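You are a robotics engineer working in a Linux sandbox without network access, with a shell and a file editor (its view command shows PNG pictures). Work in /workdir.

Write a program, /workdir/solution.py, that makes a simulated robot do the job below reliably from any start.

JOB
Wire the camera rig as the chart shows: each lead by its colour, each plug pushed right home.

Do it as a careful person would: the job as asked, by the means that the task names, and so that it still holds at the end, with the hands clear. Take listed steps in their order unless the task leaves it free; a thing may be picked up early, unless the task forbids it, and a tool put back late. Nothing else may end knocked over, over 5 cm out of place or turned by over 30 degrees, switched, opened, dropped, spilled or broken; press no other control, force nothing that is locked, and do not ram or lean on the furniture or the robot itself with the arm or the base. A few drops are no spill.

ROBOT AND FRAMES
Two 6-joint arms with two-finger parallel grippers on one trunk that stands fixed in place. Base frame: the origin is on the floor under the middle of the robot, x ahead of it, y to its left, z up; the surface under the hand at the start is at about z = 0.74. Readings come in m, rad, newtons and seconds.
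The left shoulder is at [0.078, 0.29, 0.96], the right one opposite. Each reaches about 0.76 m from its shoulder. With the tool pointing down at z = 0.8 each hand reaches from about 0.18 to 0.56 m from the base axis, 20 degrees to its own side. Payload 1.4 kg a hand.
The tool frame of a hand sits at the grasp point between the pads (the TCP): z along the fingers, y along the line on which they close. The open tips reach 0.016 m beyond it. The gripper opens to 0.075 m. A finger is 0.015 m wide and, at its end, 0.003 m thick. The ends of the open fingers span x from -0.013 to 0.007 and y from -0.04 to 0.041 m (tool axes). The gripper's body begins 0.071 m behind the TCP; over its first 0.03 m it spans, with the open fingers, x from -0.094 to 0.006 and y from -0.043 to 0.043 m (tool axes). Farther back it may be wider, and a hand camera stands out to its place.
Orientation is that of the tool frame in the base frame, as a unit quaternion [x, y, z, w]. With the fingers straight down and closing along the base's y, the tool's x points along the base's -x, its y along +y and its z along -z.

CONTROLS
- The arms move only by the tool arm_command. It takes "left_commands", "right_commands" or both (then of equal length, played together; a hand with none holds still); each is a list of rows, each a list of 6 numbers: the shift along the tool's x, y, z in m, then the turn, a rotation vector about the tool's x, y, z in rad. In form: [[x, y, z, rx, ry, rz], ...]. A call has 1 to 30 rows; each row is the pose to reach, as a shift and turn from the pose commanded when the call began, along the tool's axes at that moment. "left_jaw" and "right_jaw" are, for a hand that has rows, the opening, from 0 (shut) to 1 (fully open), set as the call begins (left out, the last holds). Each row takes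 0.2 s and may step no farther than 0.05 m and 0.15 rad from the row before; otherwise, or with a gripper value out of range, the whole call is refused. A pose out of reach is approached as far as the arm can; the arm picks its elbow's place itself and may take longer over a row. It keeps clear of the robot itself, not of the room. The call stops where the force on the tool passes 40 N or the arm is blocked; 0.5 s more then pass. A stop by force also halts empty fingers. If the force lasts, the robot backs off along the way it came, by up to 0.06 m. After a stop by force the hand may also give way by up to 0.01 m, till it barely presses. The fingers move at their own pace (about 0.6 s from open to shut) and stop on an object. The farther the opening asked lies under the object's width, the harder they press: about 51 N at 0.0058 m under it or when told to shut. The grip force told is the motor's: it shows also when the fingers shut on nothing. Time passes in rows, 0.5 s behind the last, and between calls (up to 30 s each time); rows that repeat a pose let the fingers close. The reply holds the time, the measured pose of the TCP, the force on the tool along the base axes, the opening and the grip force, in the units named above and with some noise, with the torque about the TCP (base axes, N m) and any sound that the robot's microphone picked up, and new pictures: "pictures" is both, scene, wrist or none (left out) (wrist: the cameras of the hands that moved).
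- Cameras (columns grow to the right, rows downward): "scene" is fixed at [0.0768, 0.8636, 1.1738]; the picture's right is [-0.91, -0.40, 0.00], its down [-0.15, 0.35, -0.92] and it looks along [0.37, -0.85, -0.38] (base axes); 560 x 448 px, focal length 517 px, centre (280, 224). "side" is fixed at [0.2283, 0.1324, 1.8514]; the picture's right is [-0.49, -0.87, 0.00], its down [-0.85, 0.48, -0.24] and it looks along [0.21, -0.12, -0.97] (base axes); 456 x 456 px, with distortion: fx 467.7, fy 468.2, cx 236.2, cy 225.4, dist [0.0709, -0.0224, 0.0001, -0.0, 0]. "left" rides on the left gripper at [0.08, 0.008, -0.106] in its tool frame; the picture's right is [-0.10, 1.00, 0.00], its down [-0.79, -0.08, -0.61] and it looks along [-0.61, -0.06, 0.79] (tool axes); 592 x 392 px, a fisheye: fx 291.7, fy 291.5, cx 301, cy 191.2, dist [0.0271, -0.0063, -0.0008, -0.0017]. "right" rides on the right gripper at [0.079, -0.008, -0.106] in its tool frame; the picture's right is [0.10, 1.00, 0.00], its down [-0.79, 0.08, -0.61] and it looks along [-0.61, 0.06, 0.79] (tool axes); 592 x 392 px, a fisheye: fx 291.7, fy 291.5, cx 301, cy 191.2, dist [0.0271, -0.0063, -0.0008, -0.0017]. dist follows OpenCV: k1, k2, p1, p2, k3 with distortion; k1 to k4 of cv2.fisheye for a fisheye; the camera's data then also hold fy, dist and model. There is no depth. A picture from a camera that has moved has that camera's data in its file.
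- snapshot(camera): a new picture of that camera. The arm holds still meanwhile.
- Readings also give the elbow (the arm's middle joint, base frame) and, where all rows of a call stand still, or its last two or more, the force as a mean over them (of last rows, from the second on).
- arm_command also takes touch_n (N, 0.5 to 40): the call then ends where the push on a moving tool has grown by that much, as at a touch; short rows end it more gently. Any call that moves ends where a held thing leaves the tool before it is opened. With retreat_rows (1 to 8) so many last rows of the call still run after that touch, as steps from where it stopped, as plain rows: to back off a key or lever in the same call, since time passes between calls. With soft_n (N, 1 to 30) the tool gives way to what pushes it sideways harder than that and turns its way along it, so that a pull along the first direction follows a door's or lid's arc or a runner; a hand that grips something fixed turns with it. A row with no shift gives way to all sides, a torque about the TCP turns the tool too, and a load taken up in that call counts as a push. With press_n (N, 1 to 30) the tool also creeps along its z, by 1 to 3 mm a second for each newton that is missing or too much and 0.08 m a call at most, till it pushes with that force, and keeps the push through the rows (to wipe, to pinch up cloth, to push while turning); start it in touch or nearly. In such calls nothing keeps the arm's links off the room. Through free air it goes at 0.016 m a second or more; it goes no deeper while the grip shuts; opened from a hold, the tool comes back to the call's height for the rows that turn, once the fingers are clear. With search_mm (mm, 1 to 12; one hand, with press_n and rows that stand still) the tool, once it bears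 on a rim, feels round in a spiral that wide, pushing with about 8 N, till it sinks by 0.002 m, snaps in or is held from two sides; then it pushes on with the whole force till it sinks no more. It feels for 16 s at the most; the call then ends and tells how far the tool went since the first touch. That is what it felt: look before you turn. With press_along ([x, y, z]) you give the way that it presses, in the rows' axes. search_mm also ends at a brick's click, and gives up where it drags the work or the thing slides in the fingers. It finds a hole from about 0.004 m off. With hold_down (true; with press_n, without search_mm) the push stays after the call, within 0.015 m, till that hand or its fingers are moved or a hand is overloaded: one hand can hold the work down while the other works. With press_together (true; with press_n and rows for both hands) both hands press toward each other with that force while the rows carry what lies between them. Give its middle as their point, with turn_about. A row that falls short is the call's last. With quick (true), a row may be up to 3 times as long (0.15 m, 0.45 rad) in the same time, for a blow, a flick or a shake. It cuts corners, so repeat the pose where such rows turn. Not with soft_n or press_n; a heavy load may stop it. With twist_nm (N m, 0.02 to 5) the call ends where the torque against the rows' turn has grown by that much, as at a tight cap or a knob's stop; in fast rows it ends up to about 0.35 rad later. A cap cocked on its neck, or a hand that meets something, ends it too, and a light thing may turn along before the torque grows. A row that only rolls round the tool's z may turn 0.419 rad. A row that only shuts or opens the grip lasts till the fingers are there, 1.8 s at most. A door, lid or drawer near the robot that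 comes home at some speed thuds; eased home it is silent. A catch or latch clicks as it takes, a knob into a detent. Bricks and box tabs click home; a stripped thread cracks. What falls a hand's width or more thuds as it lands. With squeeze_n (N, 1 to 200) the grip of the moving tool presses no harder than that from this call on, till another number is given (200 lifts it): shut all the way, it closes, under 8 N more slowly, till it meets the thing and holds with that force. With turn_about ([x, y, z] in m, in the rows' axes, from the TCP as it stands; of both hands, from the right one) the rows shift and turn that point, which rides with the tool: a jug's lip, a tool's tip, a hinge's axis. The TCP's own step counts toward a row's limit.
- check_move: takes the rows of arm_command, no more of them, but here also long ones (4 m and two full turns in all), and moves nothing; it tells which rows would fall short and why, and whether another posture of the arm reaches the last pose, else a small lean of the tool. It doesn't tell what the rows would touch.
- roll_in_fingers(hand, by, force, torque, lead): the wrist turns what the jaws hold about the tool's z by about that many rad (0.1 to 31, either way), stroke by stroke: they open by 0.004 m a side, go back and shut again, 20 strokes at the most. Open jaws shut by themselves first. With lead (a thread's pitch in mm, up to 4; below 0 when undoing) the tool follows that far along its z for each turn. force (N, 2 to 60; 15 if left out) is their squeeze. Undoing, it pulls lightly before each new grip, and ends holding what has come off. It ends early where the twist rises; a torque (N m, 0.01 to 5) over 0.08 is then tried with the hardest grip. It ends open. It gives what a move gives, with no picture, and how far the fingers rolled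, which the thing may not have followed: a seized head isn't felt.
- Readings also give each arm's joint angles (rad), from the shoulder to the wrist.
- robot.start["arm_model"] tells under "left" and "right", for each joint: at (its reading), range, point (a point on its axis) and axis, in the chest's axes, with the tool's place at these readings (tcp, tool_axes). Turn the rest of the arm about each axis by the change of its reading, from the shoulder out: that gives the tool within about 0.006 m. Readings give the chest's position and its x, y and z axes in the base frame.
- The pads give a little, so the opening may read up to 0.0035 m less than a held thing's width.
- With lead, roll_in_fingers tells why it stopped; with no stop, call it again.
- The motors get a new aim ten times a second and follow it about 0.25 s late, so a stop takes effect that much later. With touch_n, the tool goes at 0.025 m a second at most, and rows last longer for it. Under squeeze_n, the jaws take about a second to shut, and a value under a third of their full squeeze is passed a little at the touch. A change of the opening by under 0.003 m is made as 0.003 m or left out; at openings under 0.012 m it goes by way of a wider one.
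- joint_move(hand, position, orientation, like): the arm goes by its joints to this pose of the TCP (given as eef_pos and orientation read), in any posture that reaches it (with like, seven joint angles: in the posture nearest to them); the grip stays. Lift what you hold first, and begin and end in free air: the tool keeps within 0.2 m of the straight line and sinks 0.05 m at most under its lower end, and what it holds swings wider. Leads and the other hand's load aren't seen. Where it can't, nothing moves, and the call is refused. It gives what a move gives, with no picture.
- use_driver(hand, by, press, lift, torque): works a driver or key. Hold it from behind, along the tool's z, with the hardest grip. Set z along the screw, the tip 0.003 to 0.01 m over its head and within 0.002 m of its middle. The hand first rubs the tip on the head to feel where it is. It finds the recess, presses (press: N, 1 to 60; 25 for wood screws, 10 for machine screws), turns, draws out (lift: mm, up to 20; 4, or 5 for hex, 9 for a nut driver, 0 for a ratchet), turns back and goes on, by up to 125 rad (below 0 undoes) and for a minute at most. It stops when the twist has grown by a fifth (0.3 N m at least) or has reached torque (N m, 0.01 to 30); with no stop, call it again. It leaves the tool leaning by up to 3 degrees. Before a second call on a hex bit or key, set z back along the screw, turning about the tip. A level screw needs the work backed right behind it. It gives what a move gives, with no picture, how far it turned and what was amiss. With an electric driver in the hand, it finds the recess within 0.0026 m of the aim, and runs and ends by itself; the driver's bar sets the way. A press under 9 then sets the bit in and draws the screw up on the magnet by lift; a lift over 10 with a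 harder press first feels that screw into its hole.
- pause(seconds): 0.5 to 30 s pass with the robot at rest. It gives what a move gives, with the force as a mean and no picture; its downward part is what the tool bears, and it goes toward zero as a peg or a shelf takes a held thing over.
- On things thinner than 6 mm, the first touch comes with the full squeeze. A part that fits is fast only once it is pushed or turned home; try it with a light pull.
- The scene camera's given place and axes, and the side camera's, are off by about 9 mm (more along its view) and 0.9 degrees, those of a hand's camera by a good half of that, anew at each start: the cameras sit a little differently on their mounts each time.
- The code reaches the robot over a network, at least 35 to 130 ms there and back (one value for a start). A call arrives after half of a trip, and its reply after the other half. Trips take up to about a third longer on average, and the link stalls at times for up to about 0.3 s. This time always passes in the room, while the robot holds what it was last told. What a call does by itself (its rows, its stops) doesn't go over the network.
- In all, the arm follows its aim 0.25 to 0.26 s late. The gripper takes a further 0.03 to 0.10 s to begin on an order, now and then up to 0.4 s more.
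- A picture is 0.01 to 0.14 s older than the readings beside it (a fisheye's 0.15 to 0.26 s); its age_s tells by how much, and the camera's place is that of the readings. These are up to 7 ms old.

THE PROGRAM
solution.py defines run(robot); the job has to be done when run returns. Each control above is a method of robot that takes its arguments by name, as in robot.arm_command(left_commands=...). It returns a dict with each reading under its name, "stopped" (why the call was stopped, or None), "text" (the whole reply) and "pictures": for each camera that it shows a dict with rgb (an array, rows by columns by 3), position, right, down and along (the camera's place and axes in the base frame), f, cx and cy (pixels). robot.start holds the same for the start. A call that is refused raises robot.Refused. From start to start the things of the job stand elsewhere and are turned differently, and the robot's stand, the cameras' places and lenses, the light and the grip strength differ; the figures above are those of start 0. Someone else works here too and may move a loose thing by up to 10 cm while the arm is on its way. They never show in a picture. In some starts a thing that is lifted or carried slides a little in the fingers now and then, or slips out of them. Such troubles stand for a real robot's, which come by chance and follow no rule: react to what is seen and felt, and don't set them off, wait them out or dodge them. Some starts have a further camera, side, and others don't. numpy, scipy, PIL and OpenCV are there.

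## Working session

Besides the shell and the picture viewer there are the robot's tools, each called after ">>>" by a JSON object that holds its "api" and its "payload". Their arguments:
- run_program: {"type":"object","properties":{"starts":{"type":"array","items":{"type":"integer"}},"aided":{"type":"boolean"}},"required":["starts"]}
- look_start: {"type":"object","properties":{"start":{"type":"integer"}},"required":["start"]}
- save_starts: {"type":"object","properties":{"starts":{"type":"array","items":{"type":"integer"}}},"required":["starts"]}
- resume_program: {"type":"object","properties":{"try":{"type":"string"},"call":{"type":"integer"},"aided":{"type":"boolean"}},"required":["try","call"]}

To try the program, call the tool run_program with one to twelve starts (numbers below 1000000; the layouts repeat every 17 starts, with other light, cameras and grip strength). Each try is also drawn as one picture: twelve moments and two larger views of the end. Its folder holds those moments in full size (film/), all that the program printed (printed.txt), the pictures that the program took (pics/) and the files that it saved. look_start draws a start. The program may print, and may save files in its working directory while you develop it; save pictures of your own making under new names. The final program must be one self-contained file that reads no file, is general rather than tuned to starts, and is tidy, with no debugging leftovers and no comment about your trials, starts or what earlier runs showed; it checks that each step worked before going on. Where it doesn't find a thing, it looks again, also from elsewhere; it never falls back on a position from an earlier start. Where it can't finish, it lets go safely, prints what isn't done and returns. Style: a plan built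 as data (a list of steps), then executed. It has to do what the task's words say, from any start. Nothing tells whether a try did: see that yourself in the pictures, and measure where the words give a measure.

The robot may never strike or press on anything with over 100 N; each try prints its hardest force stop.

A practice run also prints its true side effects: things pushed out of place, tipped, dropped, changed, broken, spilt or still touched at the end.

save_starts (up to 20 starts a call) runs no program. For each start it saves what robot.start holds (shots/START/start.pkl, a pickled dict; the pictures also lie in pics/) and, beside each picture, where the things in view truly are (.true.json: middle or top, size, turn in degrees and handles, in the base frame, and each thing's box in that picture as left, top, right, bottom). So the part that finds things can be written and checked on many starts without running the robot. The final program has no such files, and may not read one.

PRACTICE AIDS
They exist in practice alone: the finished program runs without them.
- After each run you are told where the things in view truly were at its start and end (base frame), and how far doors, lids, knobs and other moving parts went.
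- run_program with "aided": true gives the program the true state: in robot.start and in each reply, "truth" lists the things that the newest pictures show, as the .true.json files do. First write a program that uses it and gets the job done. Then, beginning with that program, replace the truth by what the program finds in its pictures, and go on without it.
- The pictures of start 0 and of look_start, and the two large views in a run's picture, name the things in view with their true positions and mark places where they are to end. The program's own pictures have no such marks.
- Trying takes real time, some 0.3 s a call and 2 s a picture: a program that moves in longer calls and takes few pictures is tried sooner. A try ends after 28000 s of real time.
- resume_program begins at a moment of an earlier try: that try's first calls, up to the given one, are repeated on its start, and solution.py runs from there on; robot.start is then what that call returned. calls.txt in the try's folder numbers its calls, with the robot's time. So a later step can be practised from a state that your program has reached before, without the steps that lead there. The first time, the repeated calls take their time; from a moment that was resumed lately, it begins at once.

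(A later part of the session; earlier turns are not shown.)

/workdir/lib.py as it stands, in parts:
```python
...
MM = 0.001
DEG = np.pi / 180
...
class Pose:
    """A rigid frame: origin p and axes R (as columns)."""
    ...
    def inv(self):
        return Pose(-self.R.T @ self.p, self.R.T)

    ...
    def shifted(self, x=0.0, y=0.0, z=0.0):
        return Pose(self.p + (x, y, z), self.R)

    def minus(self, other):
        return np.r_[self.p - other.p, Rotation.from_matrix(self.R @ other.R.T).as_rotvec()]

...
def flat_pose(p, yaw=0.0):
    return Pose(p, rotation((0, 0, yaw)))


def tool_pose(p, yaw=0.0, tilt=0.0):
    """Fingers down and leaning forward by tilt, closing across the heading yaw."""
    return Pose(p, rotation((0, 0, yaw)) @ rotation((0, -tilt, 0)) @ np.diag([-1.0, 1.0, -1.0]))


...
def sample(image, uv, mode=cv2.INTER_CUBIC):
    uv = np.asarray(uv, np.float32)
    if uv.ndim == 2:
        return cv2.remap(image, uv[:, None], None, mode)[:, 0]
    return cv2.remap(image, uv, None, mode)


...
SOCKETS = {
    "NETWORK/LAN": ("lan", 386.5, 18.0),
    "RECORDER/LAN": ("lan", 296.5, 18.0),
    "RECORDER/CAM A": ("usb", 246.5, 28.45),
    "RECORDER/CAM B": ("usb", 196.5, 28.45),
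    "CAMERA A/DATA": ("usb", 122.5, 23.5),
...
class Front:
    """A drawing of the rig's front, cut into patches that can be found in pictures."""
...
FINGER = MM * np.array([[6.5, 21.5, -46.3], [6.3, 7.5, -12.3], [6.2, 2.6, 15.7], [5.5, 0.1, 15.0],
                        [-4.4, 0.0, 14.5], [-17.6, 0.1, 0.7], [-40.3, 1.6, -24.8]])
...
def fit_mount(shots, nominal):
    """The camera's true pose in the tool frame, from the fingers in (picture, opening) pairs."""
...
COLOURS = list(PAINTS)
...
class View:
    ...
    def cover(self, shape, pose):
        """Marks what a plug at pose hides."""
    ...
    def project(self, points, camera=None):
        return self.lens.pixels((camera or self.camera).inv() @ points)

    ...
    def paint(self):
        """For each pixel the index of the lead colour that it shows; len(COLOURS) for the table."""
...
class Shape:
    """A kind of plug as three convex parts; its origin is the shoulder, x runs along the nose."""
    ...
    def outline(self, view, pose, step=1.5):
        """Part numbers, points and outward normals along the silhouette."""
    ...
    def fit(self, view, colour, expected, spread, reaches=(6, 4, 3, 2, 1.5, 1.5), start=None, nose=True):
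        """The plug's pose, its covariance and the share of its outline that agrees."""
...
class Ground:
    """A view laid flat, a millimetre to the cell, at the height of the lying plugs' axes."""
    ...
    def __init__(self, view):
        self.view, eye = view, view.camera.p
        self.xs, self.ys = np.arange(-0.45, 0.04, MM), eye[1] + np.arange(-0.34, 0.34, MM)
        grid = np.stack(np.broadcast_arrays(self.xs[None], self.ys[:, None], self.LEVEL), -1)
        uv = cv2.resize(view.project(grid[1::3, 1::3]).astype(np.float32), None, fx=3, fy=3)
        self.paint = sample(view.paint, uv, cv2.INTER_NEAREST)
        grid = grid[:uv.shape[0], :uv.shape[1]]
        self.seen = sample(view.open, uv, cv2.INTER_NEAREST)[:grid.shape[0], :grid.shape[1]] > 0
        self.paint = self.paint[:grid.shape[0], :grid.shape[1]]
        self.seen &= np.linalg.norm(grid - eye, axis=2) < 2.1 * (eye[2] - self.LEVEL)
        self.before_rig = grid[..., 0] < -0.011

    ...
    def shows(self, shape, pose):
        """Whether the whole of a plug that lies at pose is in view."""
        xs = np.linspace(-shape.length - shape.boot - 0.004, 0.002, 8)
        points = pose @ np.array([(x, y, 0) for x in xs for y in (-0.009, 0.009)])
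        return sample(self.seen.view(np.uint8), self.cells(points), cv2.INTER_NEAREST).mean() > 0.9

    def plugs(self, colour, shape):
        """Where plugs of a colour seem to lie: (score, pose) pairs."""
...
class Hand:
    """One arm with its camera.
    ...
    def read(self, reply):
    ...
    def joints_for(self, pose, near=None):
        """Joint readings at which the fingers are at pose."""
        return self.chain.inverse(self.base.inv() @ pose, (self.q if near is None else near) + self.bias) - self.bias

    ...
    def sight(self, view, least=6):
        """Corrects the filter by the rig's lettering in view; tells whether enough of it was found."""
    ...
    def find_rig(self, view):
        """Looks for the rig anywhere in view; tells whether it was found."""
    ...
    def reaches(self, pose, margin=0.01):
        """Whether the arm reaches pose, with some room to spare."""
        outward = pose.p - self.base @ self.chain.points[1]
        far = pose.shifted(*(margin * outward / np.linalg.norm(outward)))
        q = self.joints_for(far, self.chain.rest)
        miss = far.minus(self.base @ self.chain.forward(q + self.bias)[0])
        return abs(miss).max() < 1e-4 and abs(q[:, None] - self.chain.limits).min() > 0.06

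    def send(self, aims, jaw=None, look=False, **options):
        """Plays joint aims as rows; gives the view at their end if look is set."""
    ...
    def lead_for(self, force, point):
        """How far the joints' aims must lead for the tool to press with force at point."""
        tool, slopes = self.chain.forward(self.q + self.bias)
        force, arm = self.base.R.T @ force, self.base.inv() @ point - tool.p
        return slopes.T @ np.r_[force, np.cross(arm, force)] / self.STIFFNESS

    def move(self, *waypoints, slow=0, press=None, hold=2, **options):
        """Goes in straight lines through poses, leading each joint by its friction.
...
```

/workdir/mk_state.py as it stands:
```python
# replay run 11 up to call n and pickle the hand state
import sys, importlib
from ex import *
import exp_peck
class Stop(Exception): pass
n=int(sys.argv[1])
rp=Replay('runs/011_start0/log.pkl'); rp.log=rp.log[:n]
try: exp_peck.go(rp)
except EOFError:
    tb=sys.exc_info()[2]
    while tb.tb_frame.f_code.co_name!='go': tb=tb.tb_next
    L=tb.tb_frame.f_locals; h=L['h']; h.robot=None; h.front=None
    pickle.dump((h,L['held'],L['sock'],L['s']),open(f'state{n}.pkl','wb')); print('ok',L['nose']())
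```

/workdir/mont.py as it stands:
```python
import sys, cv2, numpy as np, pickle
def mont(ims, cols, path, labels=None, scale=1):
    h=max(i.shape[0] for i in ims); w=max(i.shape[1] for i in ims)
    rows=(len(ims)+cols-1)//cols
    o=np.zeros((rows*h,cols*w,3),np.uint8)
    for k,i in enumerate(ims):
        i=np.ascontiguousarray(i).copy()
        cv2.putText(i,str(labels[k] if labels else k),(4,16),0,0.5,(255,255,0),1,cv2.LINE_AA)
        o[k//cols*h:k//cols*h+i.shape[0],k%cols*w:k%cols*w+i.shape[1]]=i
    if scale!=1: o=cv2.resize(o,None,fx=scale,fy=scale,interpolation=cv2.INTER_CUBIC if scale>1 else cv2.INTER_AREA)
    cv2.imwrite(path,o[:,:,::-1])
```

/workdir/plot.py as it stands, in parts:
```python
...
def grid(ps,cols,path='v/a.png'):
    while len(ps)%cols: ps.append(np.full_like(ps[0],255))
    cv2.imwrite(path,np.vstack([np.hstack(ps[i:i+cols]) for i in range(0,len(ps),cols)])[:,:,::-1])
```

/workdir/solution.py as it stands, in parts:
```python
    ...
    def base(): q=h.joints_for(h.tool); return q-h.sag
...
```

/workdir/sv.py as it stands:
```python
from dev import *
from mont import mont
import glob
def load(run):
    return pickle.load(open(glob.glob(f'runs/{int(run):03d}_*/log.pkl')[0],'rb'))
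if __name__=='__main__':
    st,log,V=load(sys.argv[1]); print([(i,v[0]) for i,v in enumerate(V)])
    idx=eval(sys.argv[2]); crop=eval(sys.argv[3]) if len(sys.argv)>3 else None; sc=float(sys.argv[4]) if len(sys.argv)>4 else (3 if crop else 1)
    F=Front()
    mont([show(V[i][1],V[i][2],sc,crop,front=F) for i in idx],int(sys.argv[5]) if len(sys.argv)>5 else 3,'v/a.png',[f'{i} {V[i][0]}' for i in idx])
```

```bash
cd /workdir && python - <<'E'
s=open('lib.py').read()
s=s.replace("""np.arange(-0.45, 0.04, MM), eye[1] + np.arange(-0.34, 0.34, MM)""","""np.arange(-450, 39) * MM, eye[1] + np.arange(-339, 339) * MM""")
s=s.replace("""        grid = grid[:uv.shape[0], :uv.shape[1]]
        self.seen = sample(view.open, uv, cv2.INTER_NEAREST)[:grid.shape[0], :grid.shape[1]] > 0
        self.paint = self.paint[:grid.shape[0], :grid.shape[1]]
""","""        self.seen = sample(view.open, uv, cv2.INTER_NEAREST) > 0
""")
open('lib.py','w').write(s)
E
cat > job.py <<'E'
from lib import *  #dev

# ------------------------------------------------------------------- the job

WIRING = {
    "white": ("NETWORK/LAN", "RECORDER/LAN"),
    "red": ("RECORDER/CAM A", "CAMERA A/DATA"),
    "green": ("RECORDER/CAM B", "CAMERA B/DATA"),
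    "yellow": ("CAMERA A/SYNC", "TRIGGER/SYNC A"),
    "purple": ("CAMERA B/SYNC", "TRIGGER/SYNC B"),
    "black": ("TRIGGER/POWER", "SUPPLY/TRIGGER"),
    "orange": ("SUPPLY/LAMP", "LAMP/POWER"),
}
TILT = 27 * DEG
GRIP_BACK = 28 * MM
CLEAR_Z = 0.04
ON_TABLE = np.diag([0.004, 0.004, 0.0003, 0.005, 0.005, 0.2]) ** 2


class Setback(Exception):
    """A step that did not work out."""


def socket_pose(socket):
    return Pose((0, SOCKETS[socket][1] * MM, 0))


def spread_about(pose, view, sizes):
    """A covariance from sizes along and across the line of sight to pose, and about pose's axes."""
    ray = (pose.p - view.camera.p) / np.linalg.norm(pose.p - view.camera.p)
    along, across, *turns = np.array(sizes) ** 2
    spread = np.zeros((6, 6))
    spread[:3, :3] = across * np.eye(3) + (along - across) * np.outer(ray, ray)
    spread[3:, 3:] = pose.R @ np.diag(turns) @ pose.R.T
    return spread


def slide(pose, view, axis, by):
    """pose, moved along the line of sight till its coordinate axis has changed by so much."""
    ray = pose.p - view.camera.p
    return pose.shifted(*(ray * by / ray[axis]))


def fingertip_z(tool):
    return (tool @ FINGER)[:, 2].min()


class Plug:
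    """A loose plug as it was last seen."""

    def __init__(self, colour, shape, pose, score, view):
        self.colour, self.shape, self.pose, self.score = colour, shape, pose, score
        self.middle = pose @ np.array([-shape.length / 2, 0, 0])
        self.clutter = self._clutter(view)

    def _clutter(self, view):
        """The share of the room for the fingers that is taken by other things."""
        half = self.shape.width / 2
        room = np.array([(x, side * (half + y), 2.3 * MM - self.shape.height / 2)
                         for x in np.arange(-32, -15, 1.5) * MM for y in np.arange(1.5, 9, 1.0) * MM
                         for side in (1, -1)])
        uv = view.project(self.pose @ room)
        own = np.zeros_like(view.free)
        for part in self.shape.parts:
            cv2.fillConvexPoly(own, cv2.convexHull(view.project(self.pose @ part).round().astype(np.int32)), 1)
        use = sample(view.free > cv2.dilate(own, np.ones((5, 5), np.uint8)), uv, cv2.INTER_NEAREST) > 0
        return float((use & (sample(view.paint, uv, cv2.INTER_NEAREST) != len(COLOURS))).mean())

    def grasp(self, pose=None, back=GRIP_BACK, tilt=TILT):
        """The tool's pose with the fingertips on the table beside the plug."""
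        pose = pose or self.pose
        tool = tool_pose(pose @ np.array([-back, 0, 0]), pose.yaw, tilt)
        return tool.shifted(z=pose.p[2] - self.shape.height / 2 - fingertip_z(tool))


class Job:
    def __init__(self, robot):
        self.robot, self.front = robot, Front()
        self.hands = {side: Hand(robot, side, self.front) for side in ("left", "right")}
        self.wiring = {socket: colour for colour, ends in WIRING.items() for socket in ends}
        self.shapes = {colour: Shape(SOCKETS[socket][0]) for socket, colour in self.wiring.items()}
        self.loose, self.seated, self.setbacks = [], set(), {}
        self.working = None

    # ---- looking

    def look(self, hand, *waypoints, **options):
        return self.settle(hand, hand.move(*waypoints, look=True, **options))

    def settle(self, hand, view):
        """Places a view by the rig's lettering, with the known plugs left out."""
        for socket in self.seated:
            view.cover(self.shapes[self.wiring[socket]], socket_pose(socket))
        if hand.load:
            view.cover(hand.load.shape, hand.tool @ hand.load.held)
        before = view.camera  #dev
        hand.sight(view)
        view.jump = dd(view.camera.minus(before))  #dev
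        return view

    def missing(self, colour):
        """How many plugs of a colour are still to be plugged in."""
        return sum(self.wiring[socket] == colour for socket in self.wiring.keys() - self.seated)

    def note(self, view):
        """Brings the list of loose plugs up to date from a view of the table."""
        ground, fresh = Ground(view), []
        for colour, shape in self.shapes.items():
            for score, pose in ground.plugs(colour, shape) if self.missing(colour) else ():
                pose, _, agreeing = shape.fit(view, colour, pose, ON_TABLE, reaches=(3, 2, 1.5), nose=False)
                if ground.shows(shape, pose) and score > 0.55 and agreeing > 0.4:
                    fresh.append(Plug(colour, shape, flat_pose(pose.p, pose.yaw), score, view))
        older = [plug for plug in self.loose if not ground.shows(plug.shape, plug.pose)]
        self.loose = []
        for plug in sorted(fresh, key=lambda plug: -plug.score) + older:
            same = [other for other in self.loose if other.colour == plug.colour]
            if len(same) < self.missing(plug.colour) and all(
                    np.linalg.norm(plug.middle - other.middle) > 0.011 for other in self.loose):
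                self.loose.append(plug)
        D.keep('note', view, [(p.shape, p.pose) for p in self.loose], f"{view.patches} {view.jump} fresh", [(p.colour[:2], *(p.pose.p[:2] * 1e3).round().tolist(), round(p.pose.yaw / DEG), round(p.score, 2), round(p.clutter, 2)) for p in fresh])  #dev
        return [plug for plug in fresh if plug in self.loose]

    # ---- moving about

    def route(self, hand, goal):
        """Waypoints to goal that pass over everything on the table."""
        here = hand.tool
        rise = [here.shifted(z=CLEAR_Z - here.p[2])] if here.p[2] < CLEAR_Z - 0.005 else []
        drop = [goal.shifted(z=CLEAR_Z - goal.p[2])] if goal.p[2] < CLEAR_Z - 0.005 else []
        return rise + drop + [goal]

    def park(self, hand):
        goal = hand.base @ tool_pose((0.33, 0.42 * hand.sign, 0.97), 0, 10 * DEG)
        hand.move(*self.route(hand, goal), hold=0)

    def use(self, side):
        """Gives the hand of a side, with the other one out of its way."""
        if self.working not in (None, side):
            self.park(self.hands[self.working])
        self.working = side
        return self.hands[side]

    # ---- steps

    def prepare(self, side):
        """Finds how the hand's camera sits, and where the rig stands."""
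        hand = self.use(side)
        shots = [(self.robot.start["pictures"][side], hand.width)]
        for jaw in (0.075, 0.03):
            hand.move(tool_pose((0.38, 0.2 * hand.sign, 0.86), 0, 20 * DEG), jaw=jaw, hold=4, look=True)
            shots.append((hand.reply["pictures"][side], hand.width))
        nominal = hand.mount  #dev
        hand.mount, quality = fit_mount(shots, hand.mount)
        view = hand.view(shots[-1][0])
        found = hand.find_rig(view)
        D.keep('rig', view, [], side, 'mount', dd(hand.mount.minus(nominal)), quality, found, view.patches, pp(hand.base.inv()))  #dev
        if not found:
            raise Setback("the rig is not in view")
        for y in (0.33, 0.08):
            view = self.look(hand, tool_pose((-0.11, y * hand.sign, 0.04), 0, 25 * DEG))
            D.keep('cal', view, [], view.patches, view.jump)  #dev

    def survey(self, side):
        hand = self.use(side)
        for y in (0.06, 0.18, 0.30, 0.42):
            goal = tool_pose((-0.17, y * hand.sign, 0.09), 0, 0)
            self.note(self.look(hand, *self.route(hand, goal), jaw=0.0))

    def side_for(self, socket):
        place = self.hands["left"].base.inv() @ socket_pose(socket).p
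        return "left" if place[1] > 0 else "right"

    def cost(self, plug, socket):
        """How unpromising it is to put plug into socket next."""
        y = socket_pose(socket).p[1]
        cost = 6 * plug.clutter + 0.7 * self.setbacks.get(socket, 0) + 2 * abs(plug.middle[1] - y)
        cost += 0.3 * (self.missing(plug.colour) - 1)
        cost += 5 * (not self.hands[self.side_for(socket)].reaches(plug.grasp()))
        for other in self.loose:
            x, aside = -other.middle[0], other.middle[1] - y
            if other is not plug:
                cost += np.interp(x, (0.06, 0.12, 0.22), (2.0, 1.0, 0.3)) * np.exp(-(aside / (0.02 + 0.1 * x)) ** 2)
        for other in self.loose:
            for end in self.wiring.keys() - self.seated - {socket}:
                if other is not plug and other.colour == plug.colour == self.wiring[end]:
                    cost += 0.8 * ((plug.middle[1] - other.middle[1]) * (y - socket_pose(end).p[1]) < 0)
        for other in self.seated:
            aside = plug.middle[1] - socket_pose(other).p[1]
            cost += 3 * (plug.middle[0] > -0.065 and abs(aside) < 0.03)
        return cost

    def inspect(self, hand, plug):
        """Looks at a plug from close by; gives it as it is found there."""
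        for yaw in np.clip(plug.pose.yaw, -1, 1) * np.array([1, 0.5, 0]):
            goal = tool_pose((min(plug.middle[0], -0.05) - 0.015, plug.middle[1], CLEAR_Z), yaw, 12 * DEG)
            if hand.reaches(goal):
                break
        fresh = self.note(self.look(hand, *self.route(hand, goal), jaw=0.05))
        near = [other for other in fresh
                if other.colour == plug.colour and np.linalg.norm(other.middle - plug.middle) < 0.025]
        if not near:
            self.loose = [other for other in self.loose if other is not plug]
            raise Setback("the plug is not where it was")
        return min(near, key=lambda other: np.linalg.norm(other.middle - plug.middle))

    def pick(self, hand, plug):
        """Lowers the fingers round a plug till they touch the table, and shuts them."""
        shape, pose = plug.shape, plug.pose
        jaw = shape.width + (0.011 if plug.clutter < 0.02 else 0.007)
        room = (jaw - shape.width) / 2

        def sight_plug(view, pose, depth):
            spread = spread_about(pose, view, (depth, 0.004, 0.01, 0.01, 0.1))
            pose, _, agreeing = shape.fit(view, plug.colour, pose, spread, nose=False)
            D.keep('pick', view, [(shape, pose)], view.patches, view.jump, 'plug', pp(pose), round(agreeing, 2), 'off', dd(hand.tool.minus(plug.grasp(pose))), hand.force)  #dev
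            if agreeing < 0.4:
                raise Setback("the plug is not under the hand")
            miss = hand.tool.minus(plug.grasp(pose))
            return flat_pose(pose.p, pose.yaw), pose.R.T @ miss[:3], miss[5]

        for _ in range(4):
            view = self.look(hand, plug.grasp(pose).shifted(z=0.022), jaw=jaw)
            pose, miss, turn = sight_plug(view, pose, 0.004)
            if abs(miss[1]) < 0.004 and abs(miss[0]) < 0.01 and abs(turn) < 5 * DEG:
                break
        for attempt in range(4):
            goal = plug.grasp(pose)
            view = self.look(hand, goal.shifted(z=0.012 if attempt == 0 else 0.005), goal.shifted(z=-0.004),
                             slow=1, press=np.zeros(6))
            pose, miss, turn = sight_plug(view, pose, 0.004)
            if miss[2] > 0.003:
                continue
            pose, miss, turn = sight_plug(view, slide(pose, view, 2, miss[2]), 0.0002)
            if abs(miss[1]) < room and -0.004 < miss[0] < 0.002 and abs(turn) < 5 * DEG:
                break
        else:
            raise Setback("the fingers do not get down beside the plug")
        view = self.settle(hand, hand.send([hand.aim] * 6, jaw=0.0, look=True))
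        pose, miss, turn = sight_plug(view, slide(pose, view, 2, hand.tool.minus(plug.grasp(pose))[2]), 0.0002)
        D.say('width', hand.width, hand.reply[hand.side + '_grasp_force'])  #dev
        if not -0.003 < hand.width - shape.width < 0.0005:
            raise Setback("the grip is not on the plug alone")
        plug.held, hand.load = hand.tool.inv() @ pose, plug
        self.loose.remove(plug)

    def check_grip(self, hand, view):
        """Measures anew how the plug sits in the fingers."""
        plug = hand.load
        if hand.width < plug.shape.width - 0.004:
            hand.load = None
            raise Setback("the plug slipped out")
        expected = hand.tool @ plug.held
        spread = spread_about(expected, view, (0.0002, 0.002, 0.01, 0.06, 0.02))
        pose, _, agreeing = plug.shape.fit(view, plug.colour, expected, spread, reaches=(4, 3, 2, 1.5, 1.5), nose=False)
        D.keep('grip', view, [(plug.shape, pose)], view.patches, view.jump, 'change', dd(pose.minus(expected)), round(agreeing, 2), hand.width, 'plug', pp(pose), D.truth(hand, plug.colour))  #dev
        if agreeing < 0.4:
            raise Setback("the plug has shifted in the fingers")
        plug.held = hand.tool.inv() @ pose

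    def insert(self, hand, socket):
        plug, hole = hand.load, socket_pose(socket)
        shape = plug.shape

        def tool_for(depth, aside=(0, 0)):
            return hole.shifted(depth - shape.nose, *aside) @ plug.held.inv()

        def nose():
            return hand.tool @ plug.held @ np.array([shape.nose, 0, 0]) - hole.p

        view = self.look(hand, *self.route(hand, tool_for(-0.016)), tool_for(-0.009, (0, -0.002)), slow=1)
        self.check_grip(hand, view)
        newton = hand.lead_for(np.array([1.0, 0, 0]), hole.p)
        bias = np.zeros(2)
        for aside in MM * np.array([(0, 0), (0, 0), (0, 0), (0, 1.2), (0, -1.2), (1.2, 0), (-1.2, 0), (0, 0),
                                    (0, 2.2), (0, -2.2), (2.2, 0), (-2.2, 0)]):
            back = [tool_for(-0.004, nose()[1:])] if nose()[0] > -0.003 else []
            view = self.look(hand, *back, tool_for(-0.006, aside - bias), tool_for(0.001, aside - bias),
                             slow=3, press=2 * newton)
            raw = nose()  #dev
            plug.held = hand.tool.inv() @ slide(hand.tool @ plug.held, view, 0, -nose()[0])
            miss = nose()[1:] - aside
            D.keep('peck', view, [(shape, hand.tool @ plug.held)], view.patches, view.jump, 'aside', aside * 1e3, 'raw', raw * 1e3, 'nose', nose() * 1e3, hand.force, D.truth(hand, plug.colour))  #dev
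            bias += 0.4 * np.clip(miss, -0.002, 0.002)
            if abs(miss).max() > 0.0018:
                continue
            for forces in ((4, 7, 9, 9), (12, 16, 20, 20, 12, 5, 5), (9, 13, 19, 26, 26, 13, 5, 5), (9, 13, 22, 32, 32, 13, 5, 5)):
                rest = hand.joints_for(hand.tool) - hand.sag
                view = self.settle(hand, hand.send([rest + force * newton for force in forces], quick=True, look=True))
                depth = nose()[0]
                D.keep('push', view, [(shape, hand.tool @ plug.held)], max(forces), view.patches, view.jump, 'nose', nose() * 1e3, pp(hand.tool @ plug.held)[3:], hand.force, D.truth(hand, plug.colour), hand.heard, hand.stopped)  #dev
                if "snap" in hand.heard or "click" in hand.heard or depth > shape.nose - 0.001:
                    return
                if depth < 0.0008:
                    break
            hand.send([hand.aim + (rest - hand.aim) * share for share in (0.4, 0.8, 1)])
        raise Setback("the plug does not go in")

    def release(self, hand):
        """Takes the strain off the arm, opens the fingers and lifts them clear."""
        plug, hand.load = hand.load, None
        rest = hand.motors - hand.sag
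        hand.send([hand.aim + (rest - hand.aim) * share for share in (0.5, 0.9, 0.9)])
        hand.send([hand.motors - hand.sag] * 3, jaw=plug.shape.width + 0.012)
        hand.move(hand.tool.shifted(-0.004, 0, 0.02), hand.tool.shifted(-0.01, 0, CLEAR_Z - hand.tool.p[2]), hold=0)

    def recover(self, hand):
        """Lets go of whatever is held, on the table, and lifts the hand."""
        if hand.load:
            here, plug = hand.tool, hand.load
            hand.move(here.shifted(x=min(0, -0.06 - here.p[0])), slow=1)
            goal = plug.pose @ plug.held.inv()
            hand.move(*self.route(hand, goal.shifted(z=0.008)), goal, slow=1, press=np.zeros(6))
            self.release(hand)
            self.loose.append(plug)
        else:
            hand.send([hand.motors - hand.sag] * 3, jaw=max(hand.width, 0.028))
            hand.move(hand.tool.shifted(z=max(0, CLEAR_Z - hand.tool.p[2])), hold=0)

    def connect(self, plug, socket):
        hand = self.use(self.side_for(socket))
        D.say('=====', plug.colour, socket, hand.side, pp(plug.pose), 'sag', hand.sag * 1e3, 'drag', hand.drag * 1e3)  #dev
        try:
            self.pick(hand, self.inspect(hand, plug))
            self.insert(hand, socket)
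            self.release(hand)
            self.seated.add(socket)
        except Setback as setback:
            print(f"{socket}: {setback}")
            self.setbacks[socket] = self.setbacks.get(socket, 0) + 1
            self.recover(hand)
        y = np.mean([other.middle[1] for other in self.loose if other.colour == plug.colour] + [plug.middle[1]])
        y = hand.sign * max(hand.sign * y, -0.02)
        self.note(self.look(hand, tool_pose((-0.16, y, 0.08), 0, 0), jaw=0.0))

    def wire(self):
        for _ in range(30):
            choices = [(self.cost(plug, socket), socket, plug) for plug in self.loose
                       for socket, colour in self.wiring.items()
                       if colour == plug.colour and socket not in self.seated and self.setbacks.get(socket, 0) < 3]
            if not choices:
                break
            _, socket, plug = min(choices, key=lambda choice: choice[:2])
            self.connect(plug, socket)


def run(robot):
    job = Job(robot)
    for side in ("right", "left"):
        job.prepare(side)
        job.survey(side)
    job.wire()
    for hand in job.hands.values():
        job.park(hand)
    print("not done:", sorted(job.wiring.keys() - job.seated))
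E
cat > dev.py <<'E'
"""Development helpers: recorder, replay, debug views."""
import pickle, glob, os, sys, time, json
import numpy as np, cv2
from scipy.spatial.transform import Rotation
np.set_printoptions(suppress=True,linewidth=250,precision=1,floatmode='fixed')
def pp(P): return np.r_[P.p*1000,np.degrees(Rotation.from_matrix(P.R).as_rotvec())]
def dd(d): return np.r_[d[:3]*1000,np.degrees(d[3:])]
def notes(r): return [l for l in r['text'].split('\n') if not l.startswith(('left_','right_','chest','t:','left joints','right joints'))]
def pack(r):
    r=dict(r); r['pictures']={k:{**p,'rgb':cv2.imencode('.png',p['rgb'],[cv2.IMWRITE_PNG_COMPRESSION,1])[1]} for k,p in r.get('pictures',{}).items()}
    return r
def unpack(r):
    r=dict(r); r['pictures']={k:{**p,'rgb':cv2.imdecode(p['rgb'],1)} for k,p in r['pictures'].items()}
    return r
def rundir(n): return glob.glob(f'/workdir/runs/{int(n):03d}_*')[0]
def load(n): return pickle.load(open(rundir(n)+'/log.pkl','rb'))
class Rec:
    """Records calls; replays the first n calls of an earlier run before it goes live."""
    def __init__(s,robot,run=None,n=0):
        s.r=robot; s.log=[]; s.old=[]; s.t=0
        s.Refused=robot.Refused if robot else RuntimeError
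        if run is None: s.start=robot.start
        else:
            st,log=load(run); s.start=unpack(st); s.old=log[:n]
    def __getattr__(s,n):
        def g(**k):
            i=len(s.log)
            if i<len(s.old):
                m,k0,r=s.old[i]; assert m==n,(i,m,n); s.log.append(s.old[i]); r=unpack(r)
            else:
                if s.r is None: raise EOFError
                r=getattr(s.r,n)(**k); s.log.append((n,k,pack(r)))
            s.t=r.get('t',s.t); s.last=r
            if r.get('stopped') or r.get('heard') or 'short' in r['text']: print(f'   [{len(s.log)}] !!',n,notes(r))
            return r
        return g
    def save(s):
        pickle.dump((pack(s.start),s.log),open('log.pkl','wb'))
class D:
    robot=None; views=[]; store=False
    @classmethod
    def say(c,*a): print(f'[{len(c.robot.log)}]',*a)
    @classmethod
    def keep(c,tag,view,plugs,*a):
        c.say(tag,*a)
        if c.store and c.store(len(c.robot.log),tag): c.views.append((len(c.robot.log),tag,view,list(plugs)))
    @classmethod
    def truth(c,hand,colour):
        return [(t['centre'],t.get('yaw'),t.get('tilt')) for t in hand.reply.get('truth',[]) if t['name']==colour+' plug' and t['centre'][2]>.76]
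def show(view,plugs=(),scale=2,crop=None,front=None,mask=False,rot=True):
    im=np.clip(view.rgb*1.25,0,255).astype(np.uint8)
    if mask: im[view.open==0]//=2
    im=cv2.resize(im,None,fx=scale,fy=scale,interpolation=cv2.INTER_CUBIC)
    def dots(uv,c,r=0):
        for u in (uv+.5)*scale-.5:
            if np.isfinite(u).all() and abs(u).max()<1e4: cv2.circle(im,(round(u[0]),round(u[1])),r,c,-1)
    for shape,pose in plugs:
        if (view.camera.inv()@pose.p)[2]>.02: dots(view.project(shape.outline(view,pose)[1]),(0,255,255))
    if front is not None: dots(view.project(front.points),(255,0,0),1)
    if crop is not None:
        x0,y0,x1,y1=[int(c*scale) for c in crop]; im=im[max(y0,0):y1,max(x0,0):x1]
    return np.ascontiguousarray(np.rot90(im,2)) if rot else im
def harness(run,robot,old=None,n=0):
    D.robot=Rec(robot,old,n)
    try: run(D.robot)
    finally:
        if robot is not None: D.robot.save()
E
cat > build.py <<'E'
"""python build.py [dev [RUN N] | final] -> solution.py"""
import sys
def source(dev):
    job=open('/workdir/job.py').read().split('\n')[1:]
    lines=open('/workdir/lib.py').read().rstrip('\n').split('\n')+['']+job
    if dev: return '\n'.join(lines)
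    return '\n'.join(l for l in lines if not l.endswith('#dev'))
if __name__=='__main__':
    if sys.argv[1]=='final': out=source(False)
    else:
        old=f",{int(sys.argv[2])},{int(sys.argv[3])}" if len(sys.argv)>2 else ''
        out=source(True)+f"\nimport sys; sys.path.insert(0,'/workdir')\nfrom dev import D,pp,dd,harness\n_run=run\ndef run(robot): harness(_run,robot{old})\n"
    open('/workdir/solution.py','w').write(out)
E
cat > rp.py <<'E'
"""python rp.py RUN "[calls]" [crop] [scale] [cols]: replays a run with its own code and draws views"""
import sys, io, contextlib
from dev import *
from mont import mont
def replay(run,want,upto=10**6,quiet=True,src=None):
    g={'__name__':'x'}; exec(compile(src or open(rundir(run)+'/solution.py').read(),'sol','exec'),g)
    D.store=want; D.views=[]
    try:
        with contextlib.redirect_stdout(io.StringIO() if quiet else sys.stdout): harness(g['_run'],None,run,upto)
    except EOFError as e:
        tb=e.__traceback__
        while tb:
            if 'job' in tb.tb_frame.f_locals: g['JOB']=tb.tb_frame.f_locals['job']
            tb=tb.tb_next
    return g
if __name__=='__main__':
    idx=eval(sys.argv[2]); crop=eval(sys.argv[3]) if len(sys.argv)>3 else None
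    sc=float(sys.argv[4]) if len(sys.argv)>4 else (2.5 if crop else 1)
    g=replay(sys.argv[1],lambda i,t:i in idx,max(idx)); F=g['Front']()
    V=list({i:(i,t,v,p) for i,t,v,p in D.views}.values())
    mont([show(v,p,sc,crop,front=F) for i,t,v,p in V],int(sys.argv[5]) if len(sys.argv)>5 else 3,'v/a.png',[f'{i} {t}' for i,t,v,p in V])
E
sed -i 's/use = sample(view.free > cv2.dilate(own, np.ones((5, 5), np.uint8)), uv/use = sample(np.uint8(view.free > cv2.dilate(own, np.ones((5, 5), np.uint8))), uv/' job.py
mv ex.py sv.py exp_peck.py mk_state.py state98.pkl old/; rm -f runs/00*/log.pkl; python build.py dev && python -c "import solution"
```

```text
(no output)
```

>>> {"api": "run_program", "payload": {"starts": [0], "aided": true}}

```text
start 0: the program ran to its end; ended at 487 s after 230 calls; force stops 0; side effects: none; picture: runs/017_start0/film.png
truly, at the start (base frame, m): white lead middle [0.351, 0.457, 0.743]; white plug middle [0.471, 0.445, 0.747], turned -108.0 degrees; white plug middle [0.456, 0.397, 0.747], turned -108.0 degrees; red lead middle [0.331, 0.251, 0.743]; red plug middle [0.441, 0.293, 0.746], turned -80.0 degrees; red plug middle [0.45, 0.244, 0.746], turned -80.0 degrees; green lead middle [0.268, 0.178, 0.743]; green plug middle [0.388, 0.183, 0.746], turned -98.0 degrees; green plug middle [0.379, 0.135, 0.746], turned -101.0 degrees; yellow lead middle [0.364, 0.003, 0.744]; yellow plug middle [0.484, 0.027, 0.746], turned -90.0 degrees; yellow plug middle [0.481, -0.022, 0.746], turned -91.0 degrees; purple lead middle [0.342, -0.048, 0.744]; purple plug middle [0.461, -0.072, 0.746], turned -108.0 degrees; purple plug middle [0.441, -0.117, 0.746], turned -114.0 degrees; black lead middle [0.289, -0.21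, 0.743]
truly, at the end (base frame, m): white lead middle [0.418, 0.343, 0.761]; white plug middle [0.525, 0.295, 0.781], turned -90.0 degrees; white plug middle [0.525, 0.385, 0.78], turned -90.0 degrees; red lead middle [0.412, 0.183, 0.758]; red plug middle [0.522, 0.245, 0.779], turned -90.0 degrees; red plug middle [0.523, 0.121, 0.781], turned -90.0 degrees; green lead middle [0.411, 0.074, 0.762]; green plug middle [0.513, 0.156, 0.755], turned -69.0 degrees; green plug middle [0.523, 0.016, 0.781], turned -90.0 degrees; yellow lead middle [0.409, 0.014, 0.756]; yellow plug middle [0.525, 0.079, 0.781], turned -89.0 degrees; yellow plug middle [0.514, 0.006, 0.748], turned -67.0 degrees; purple lead middle [0.412, -0.075, 0.762]; purple plug middle [0.525, -0.026, 0.781], turned -90.0 degrees; purple plug middle [0.525, -0.143, 0.781], turned -90.0 degrees; black lead middle [0.409, -0.224, 0.761]
'heard: snap', 'stops so far: 1']
[207] push 20 20 [ 0.8  1.0 -0.4  0.1 -0.0  0.2] nose [8.3 0.2 0.5] [-1.0 -1.0  0.4] [-4.0 -1.0 -0.5] [([0.523, 0.195, 0.781], -90.0, 90), ([0.523, 0.016, 0.781], -89.0, 89)] snap None
[211] note 16 [ 0.9 -0.1  0.7 -0.1 -0.3  0.3] fresh [('re', -35.0, 197.0, -10, 0.56, 0.0)]
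[211] ===== red CAMERA A/DATA left [-35.1 196.7 -35.8   0.0   0.0  -9.9] sag [-1.4 10.5  0.9 -4.2 -0.5  5.4] drag [ 4.1 12.0  9.5  4.0  6.4  3.1]
[212] note 9 [-0.1  0.0  0.9 -0.3  0.0  0.2] fresh [('re', -35.0, 197.0, -11, 0.89, 0.17), ('ye', -10.0, 14.0, 34, 0.79, 0.0)]
[213] pick 10 [ 0.3 -0.8  0.3 -0.1 -0.1 -0.3] plug [-33.9 196.5 -36.5  -0.0  -0.8 -10.7] 0.97 off [-2.7  0.1 23.5 -0.0  0.4 -0.1] [ 1.1 -0.2 -0.0]
[214] pick 5 [0.0 0.0 0.0 0.0 0.0 0.0] plug [-34.7 196.9 -35.9  -0.1  -1.0 -10.4] 0.92 off [ 1.2 -0.2 -0.9  0.0 -0.0 -0.3] [-1.2  0.1  4.5]
[214] pick 5 [0.0 0.0 0.0 0.0 0.0 0.0] plug [-33.0 196.5 -36.8  -0.1  -1.5 -10.4] 0.93 off [-0.5  0.1  0.0  0.0 -0.0 -0.3] [-1.2  0.1  4.5]
[215] pick 5 [0.0 0.0 0.0 0.0 0.0 0.0] plug [-32.9 197.2 -36.9  -0.1  -1.4 -10.3] 0.91 off [-0.4  0.2 -0.0  0.2 -0.1 -0.3] [-1.2  0.4  4.2]
[215] width 0.0159 50.9
   [216] !! arm_command ['heard: pop', 'stops so far: 1']
[216] grip 24 [-0.8 -1.1 -0.8  0.2 -0.0 -0.2] change [ 0.0 -0.2  0.1  0.0 -2.1 -0.4] 0.66 0.0159 plug [-18.0 120.7  -3.3   0.0  -1.7  -0.5] [([0.522, 0.245, 0.779], -90.0, 95), ([0.503, 0.12, 0.779], -90.0, 89)]
[217] peck 19 [ 0.1  1.1 -0.1 -0.1  0.1  0.2] aside [0.0 0.0] raw [ 1.0  0.5 -0.5] nose [0.0 0.5 0.0] [-2.3  0.6 -0.6] [([0.522, 0.245, 0.779], -90.0, 95), ([0.514, 0.122, 0.782], -90.0, 88)]
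[218] push 9 25 [-1.3 -0.1 -0.6 -0.1  0.3 -0.2] nose [2.3 0.1 0.1] [-0.3 -0.4  0.0] [-7.7  0.9 -0.6] [([0.522, 0.245, 0.779], -90.0, 95), ([0.516, 0.121, 0.782], -90.0, 88)]  None
   [219] !! arm_command ['heard: snap', 'stops so far: 1']
[219] push 20 15 [ 0.5  0.4 -0.2  0.1 -0.1  0.1] nose [ 8.8 -0.3  0.3] [-0.3 -1.6  0.2] [-5.2  0.1 -3.3] [([0.522, 0.245, 0.779], -90.0, 95), ([0.523, 0.121, 0.781], -90.0, 89)] snap None
[223] note 10 [ 1.0  0.5  0.8 -0.1 -0.4  0.2] fresh [('ye', -42.0, -7.0, -148, 0.71, 0.0)]
[224] ===== yellow TRIGGER/SYNC A right [ -42.5   -6.7  -35.3   -0.0   -0.0 -148.0] sag [ -0.9  -6.4   3.2 -21.6   0.9  -0.6] drag [ 4.4 11.7  9.6  8.7  5.2  5.6]
[225] note 9 [-0.4 -3.1 -0.9 -0.9 -0.2  0.6] fresh []
TRIGGER/SYNC A: the plug is not where it was
[228] note 16 [ 0.4  1.5 -1.4 -0.3 -0.5 -0.3] fresh []
not done: ['TRIGGER/SYNC A']
```

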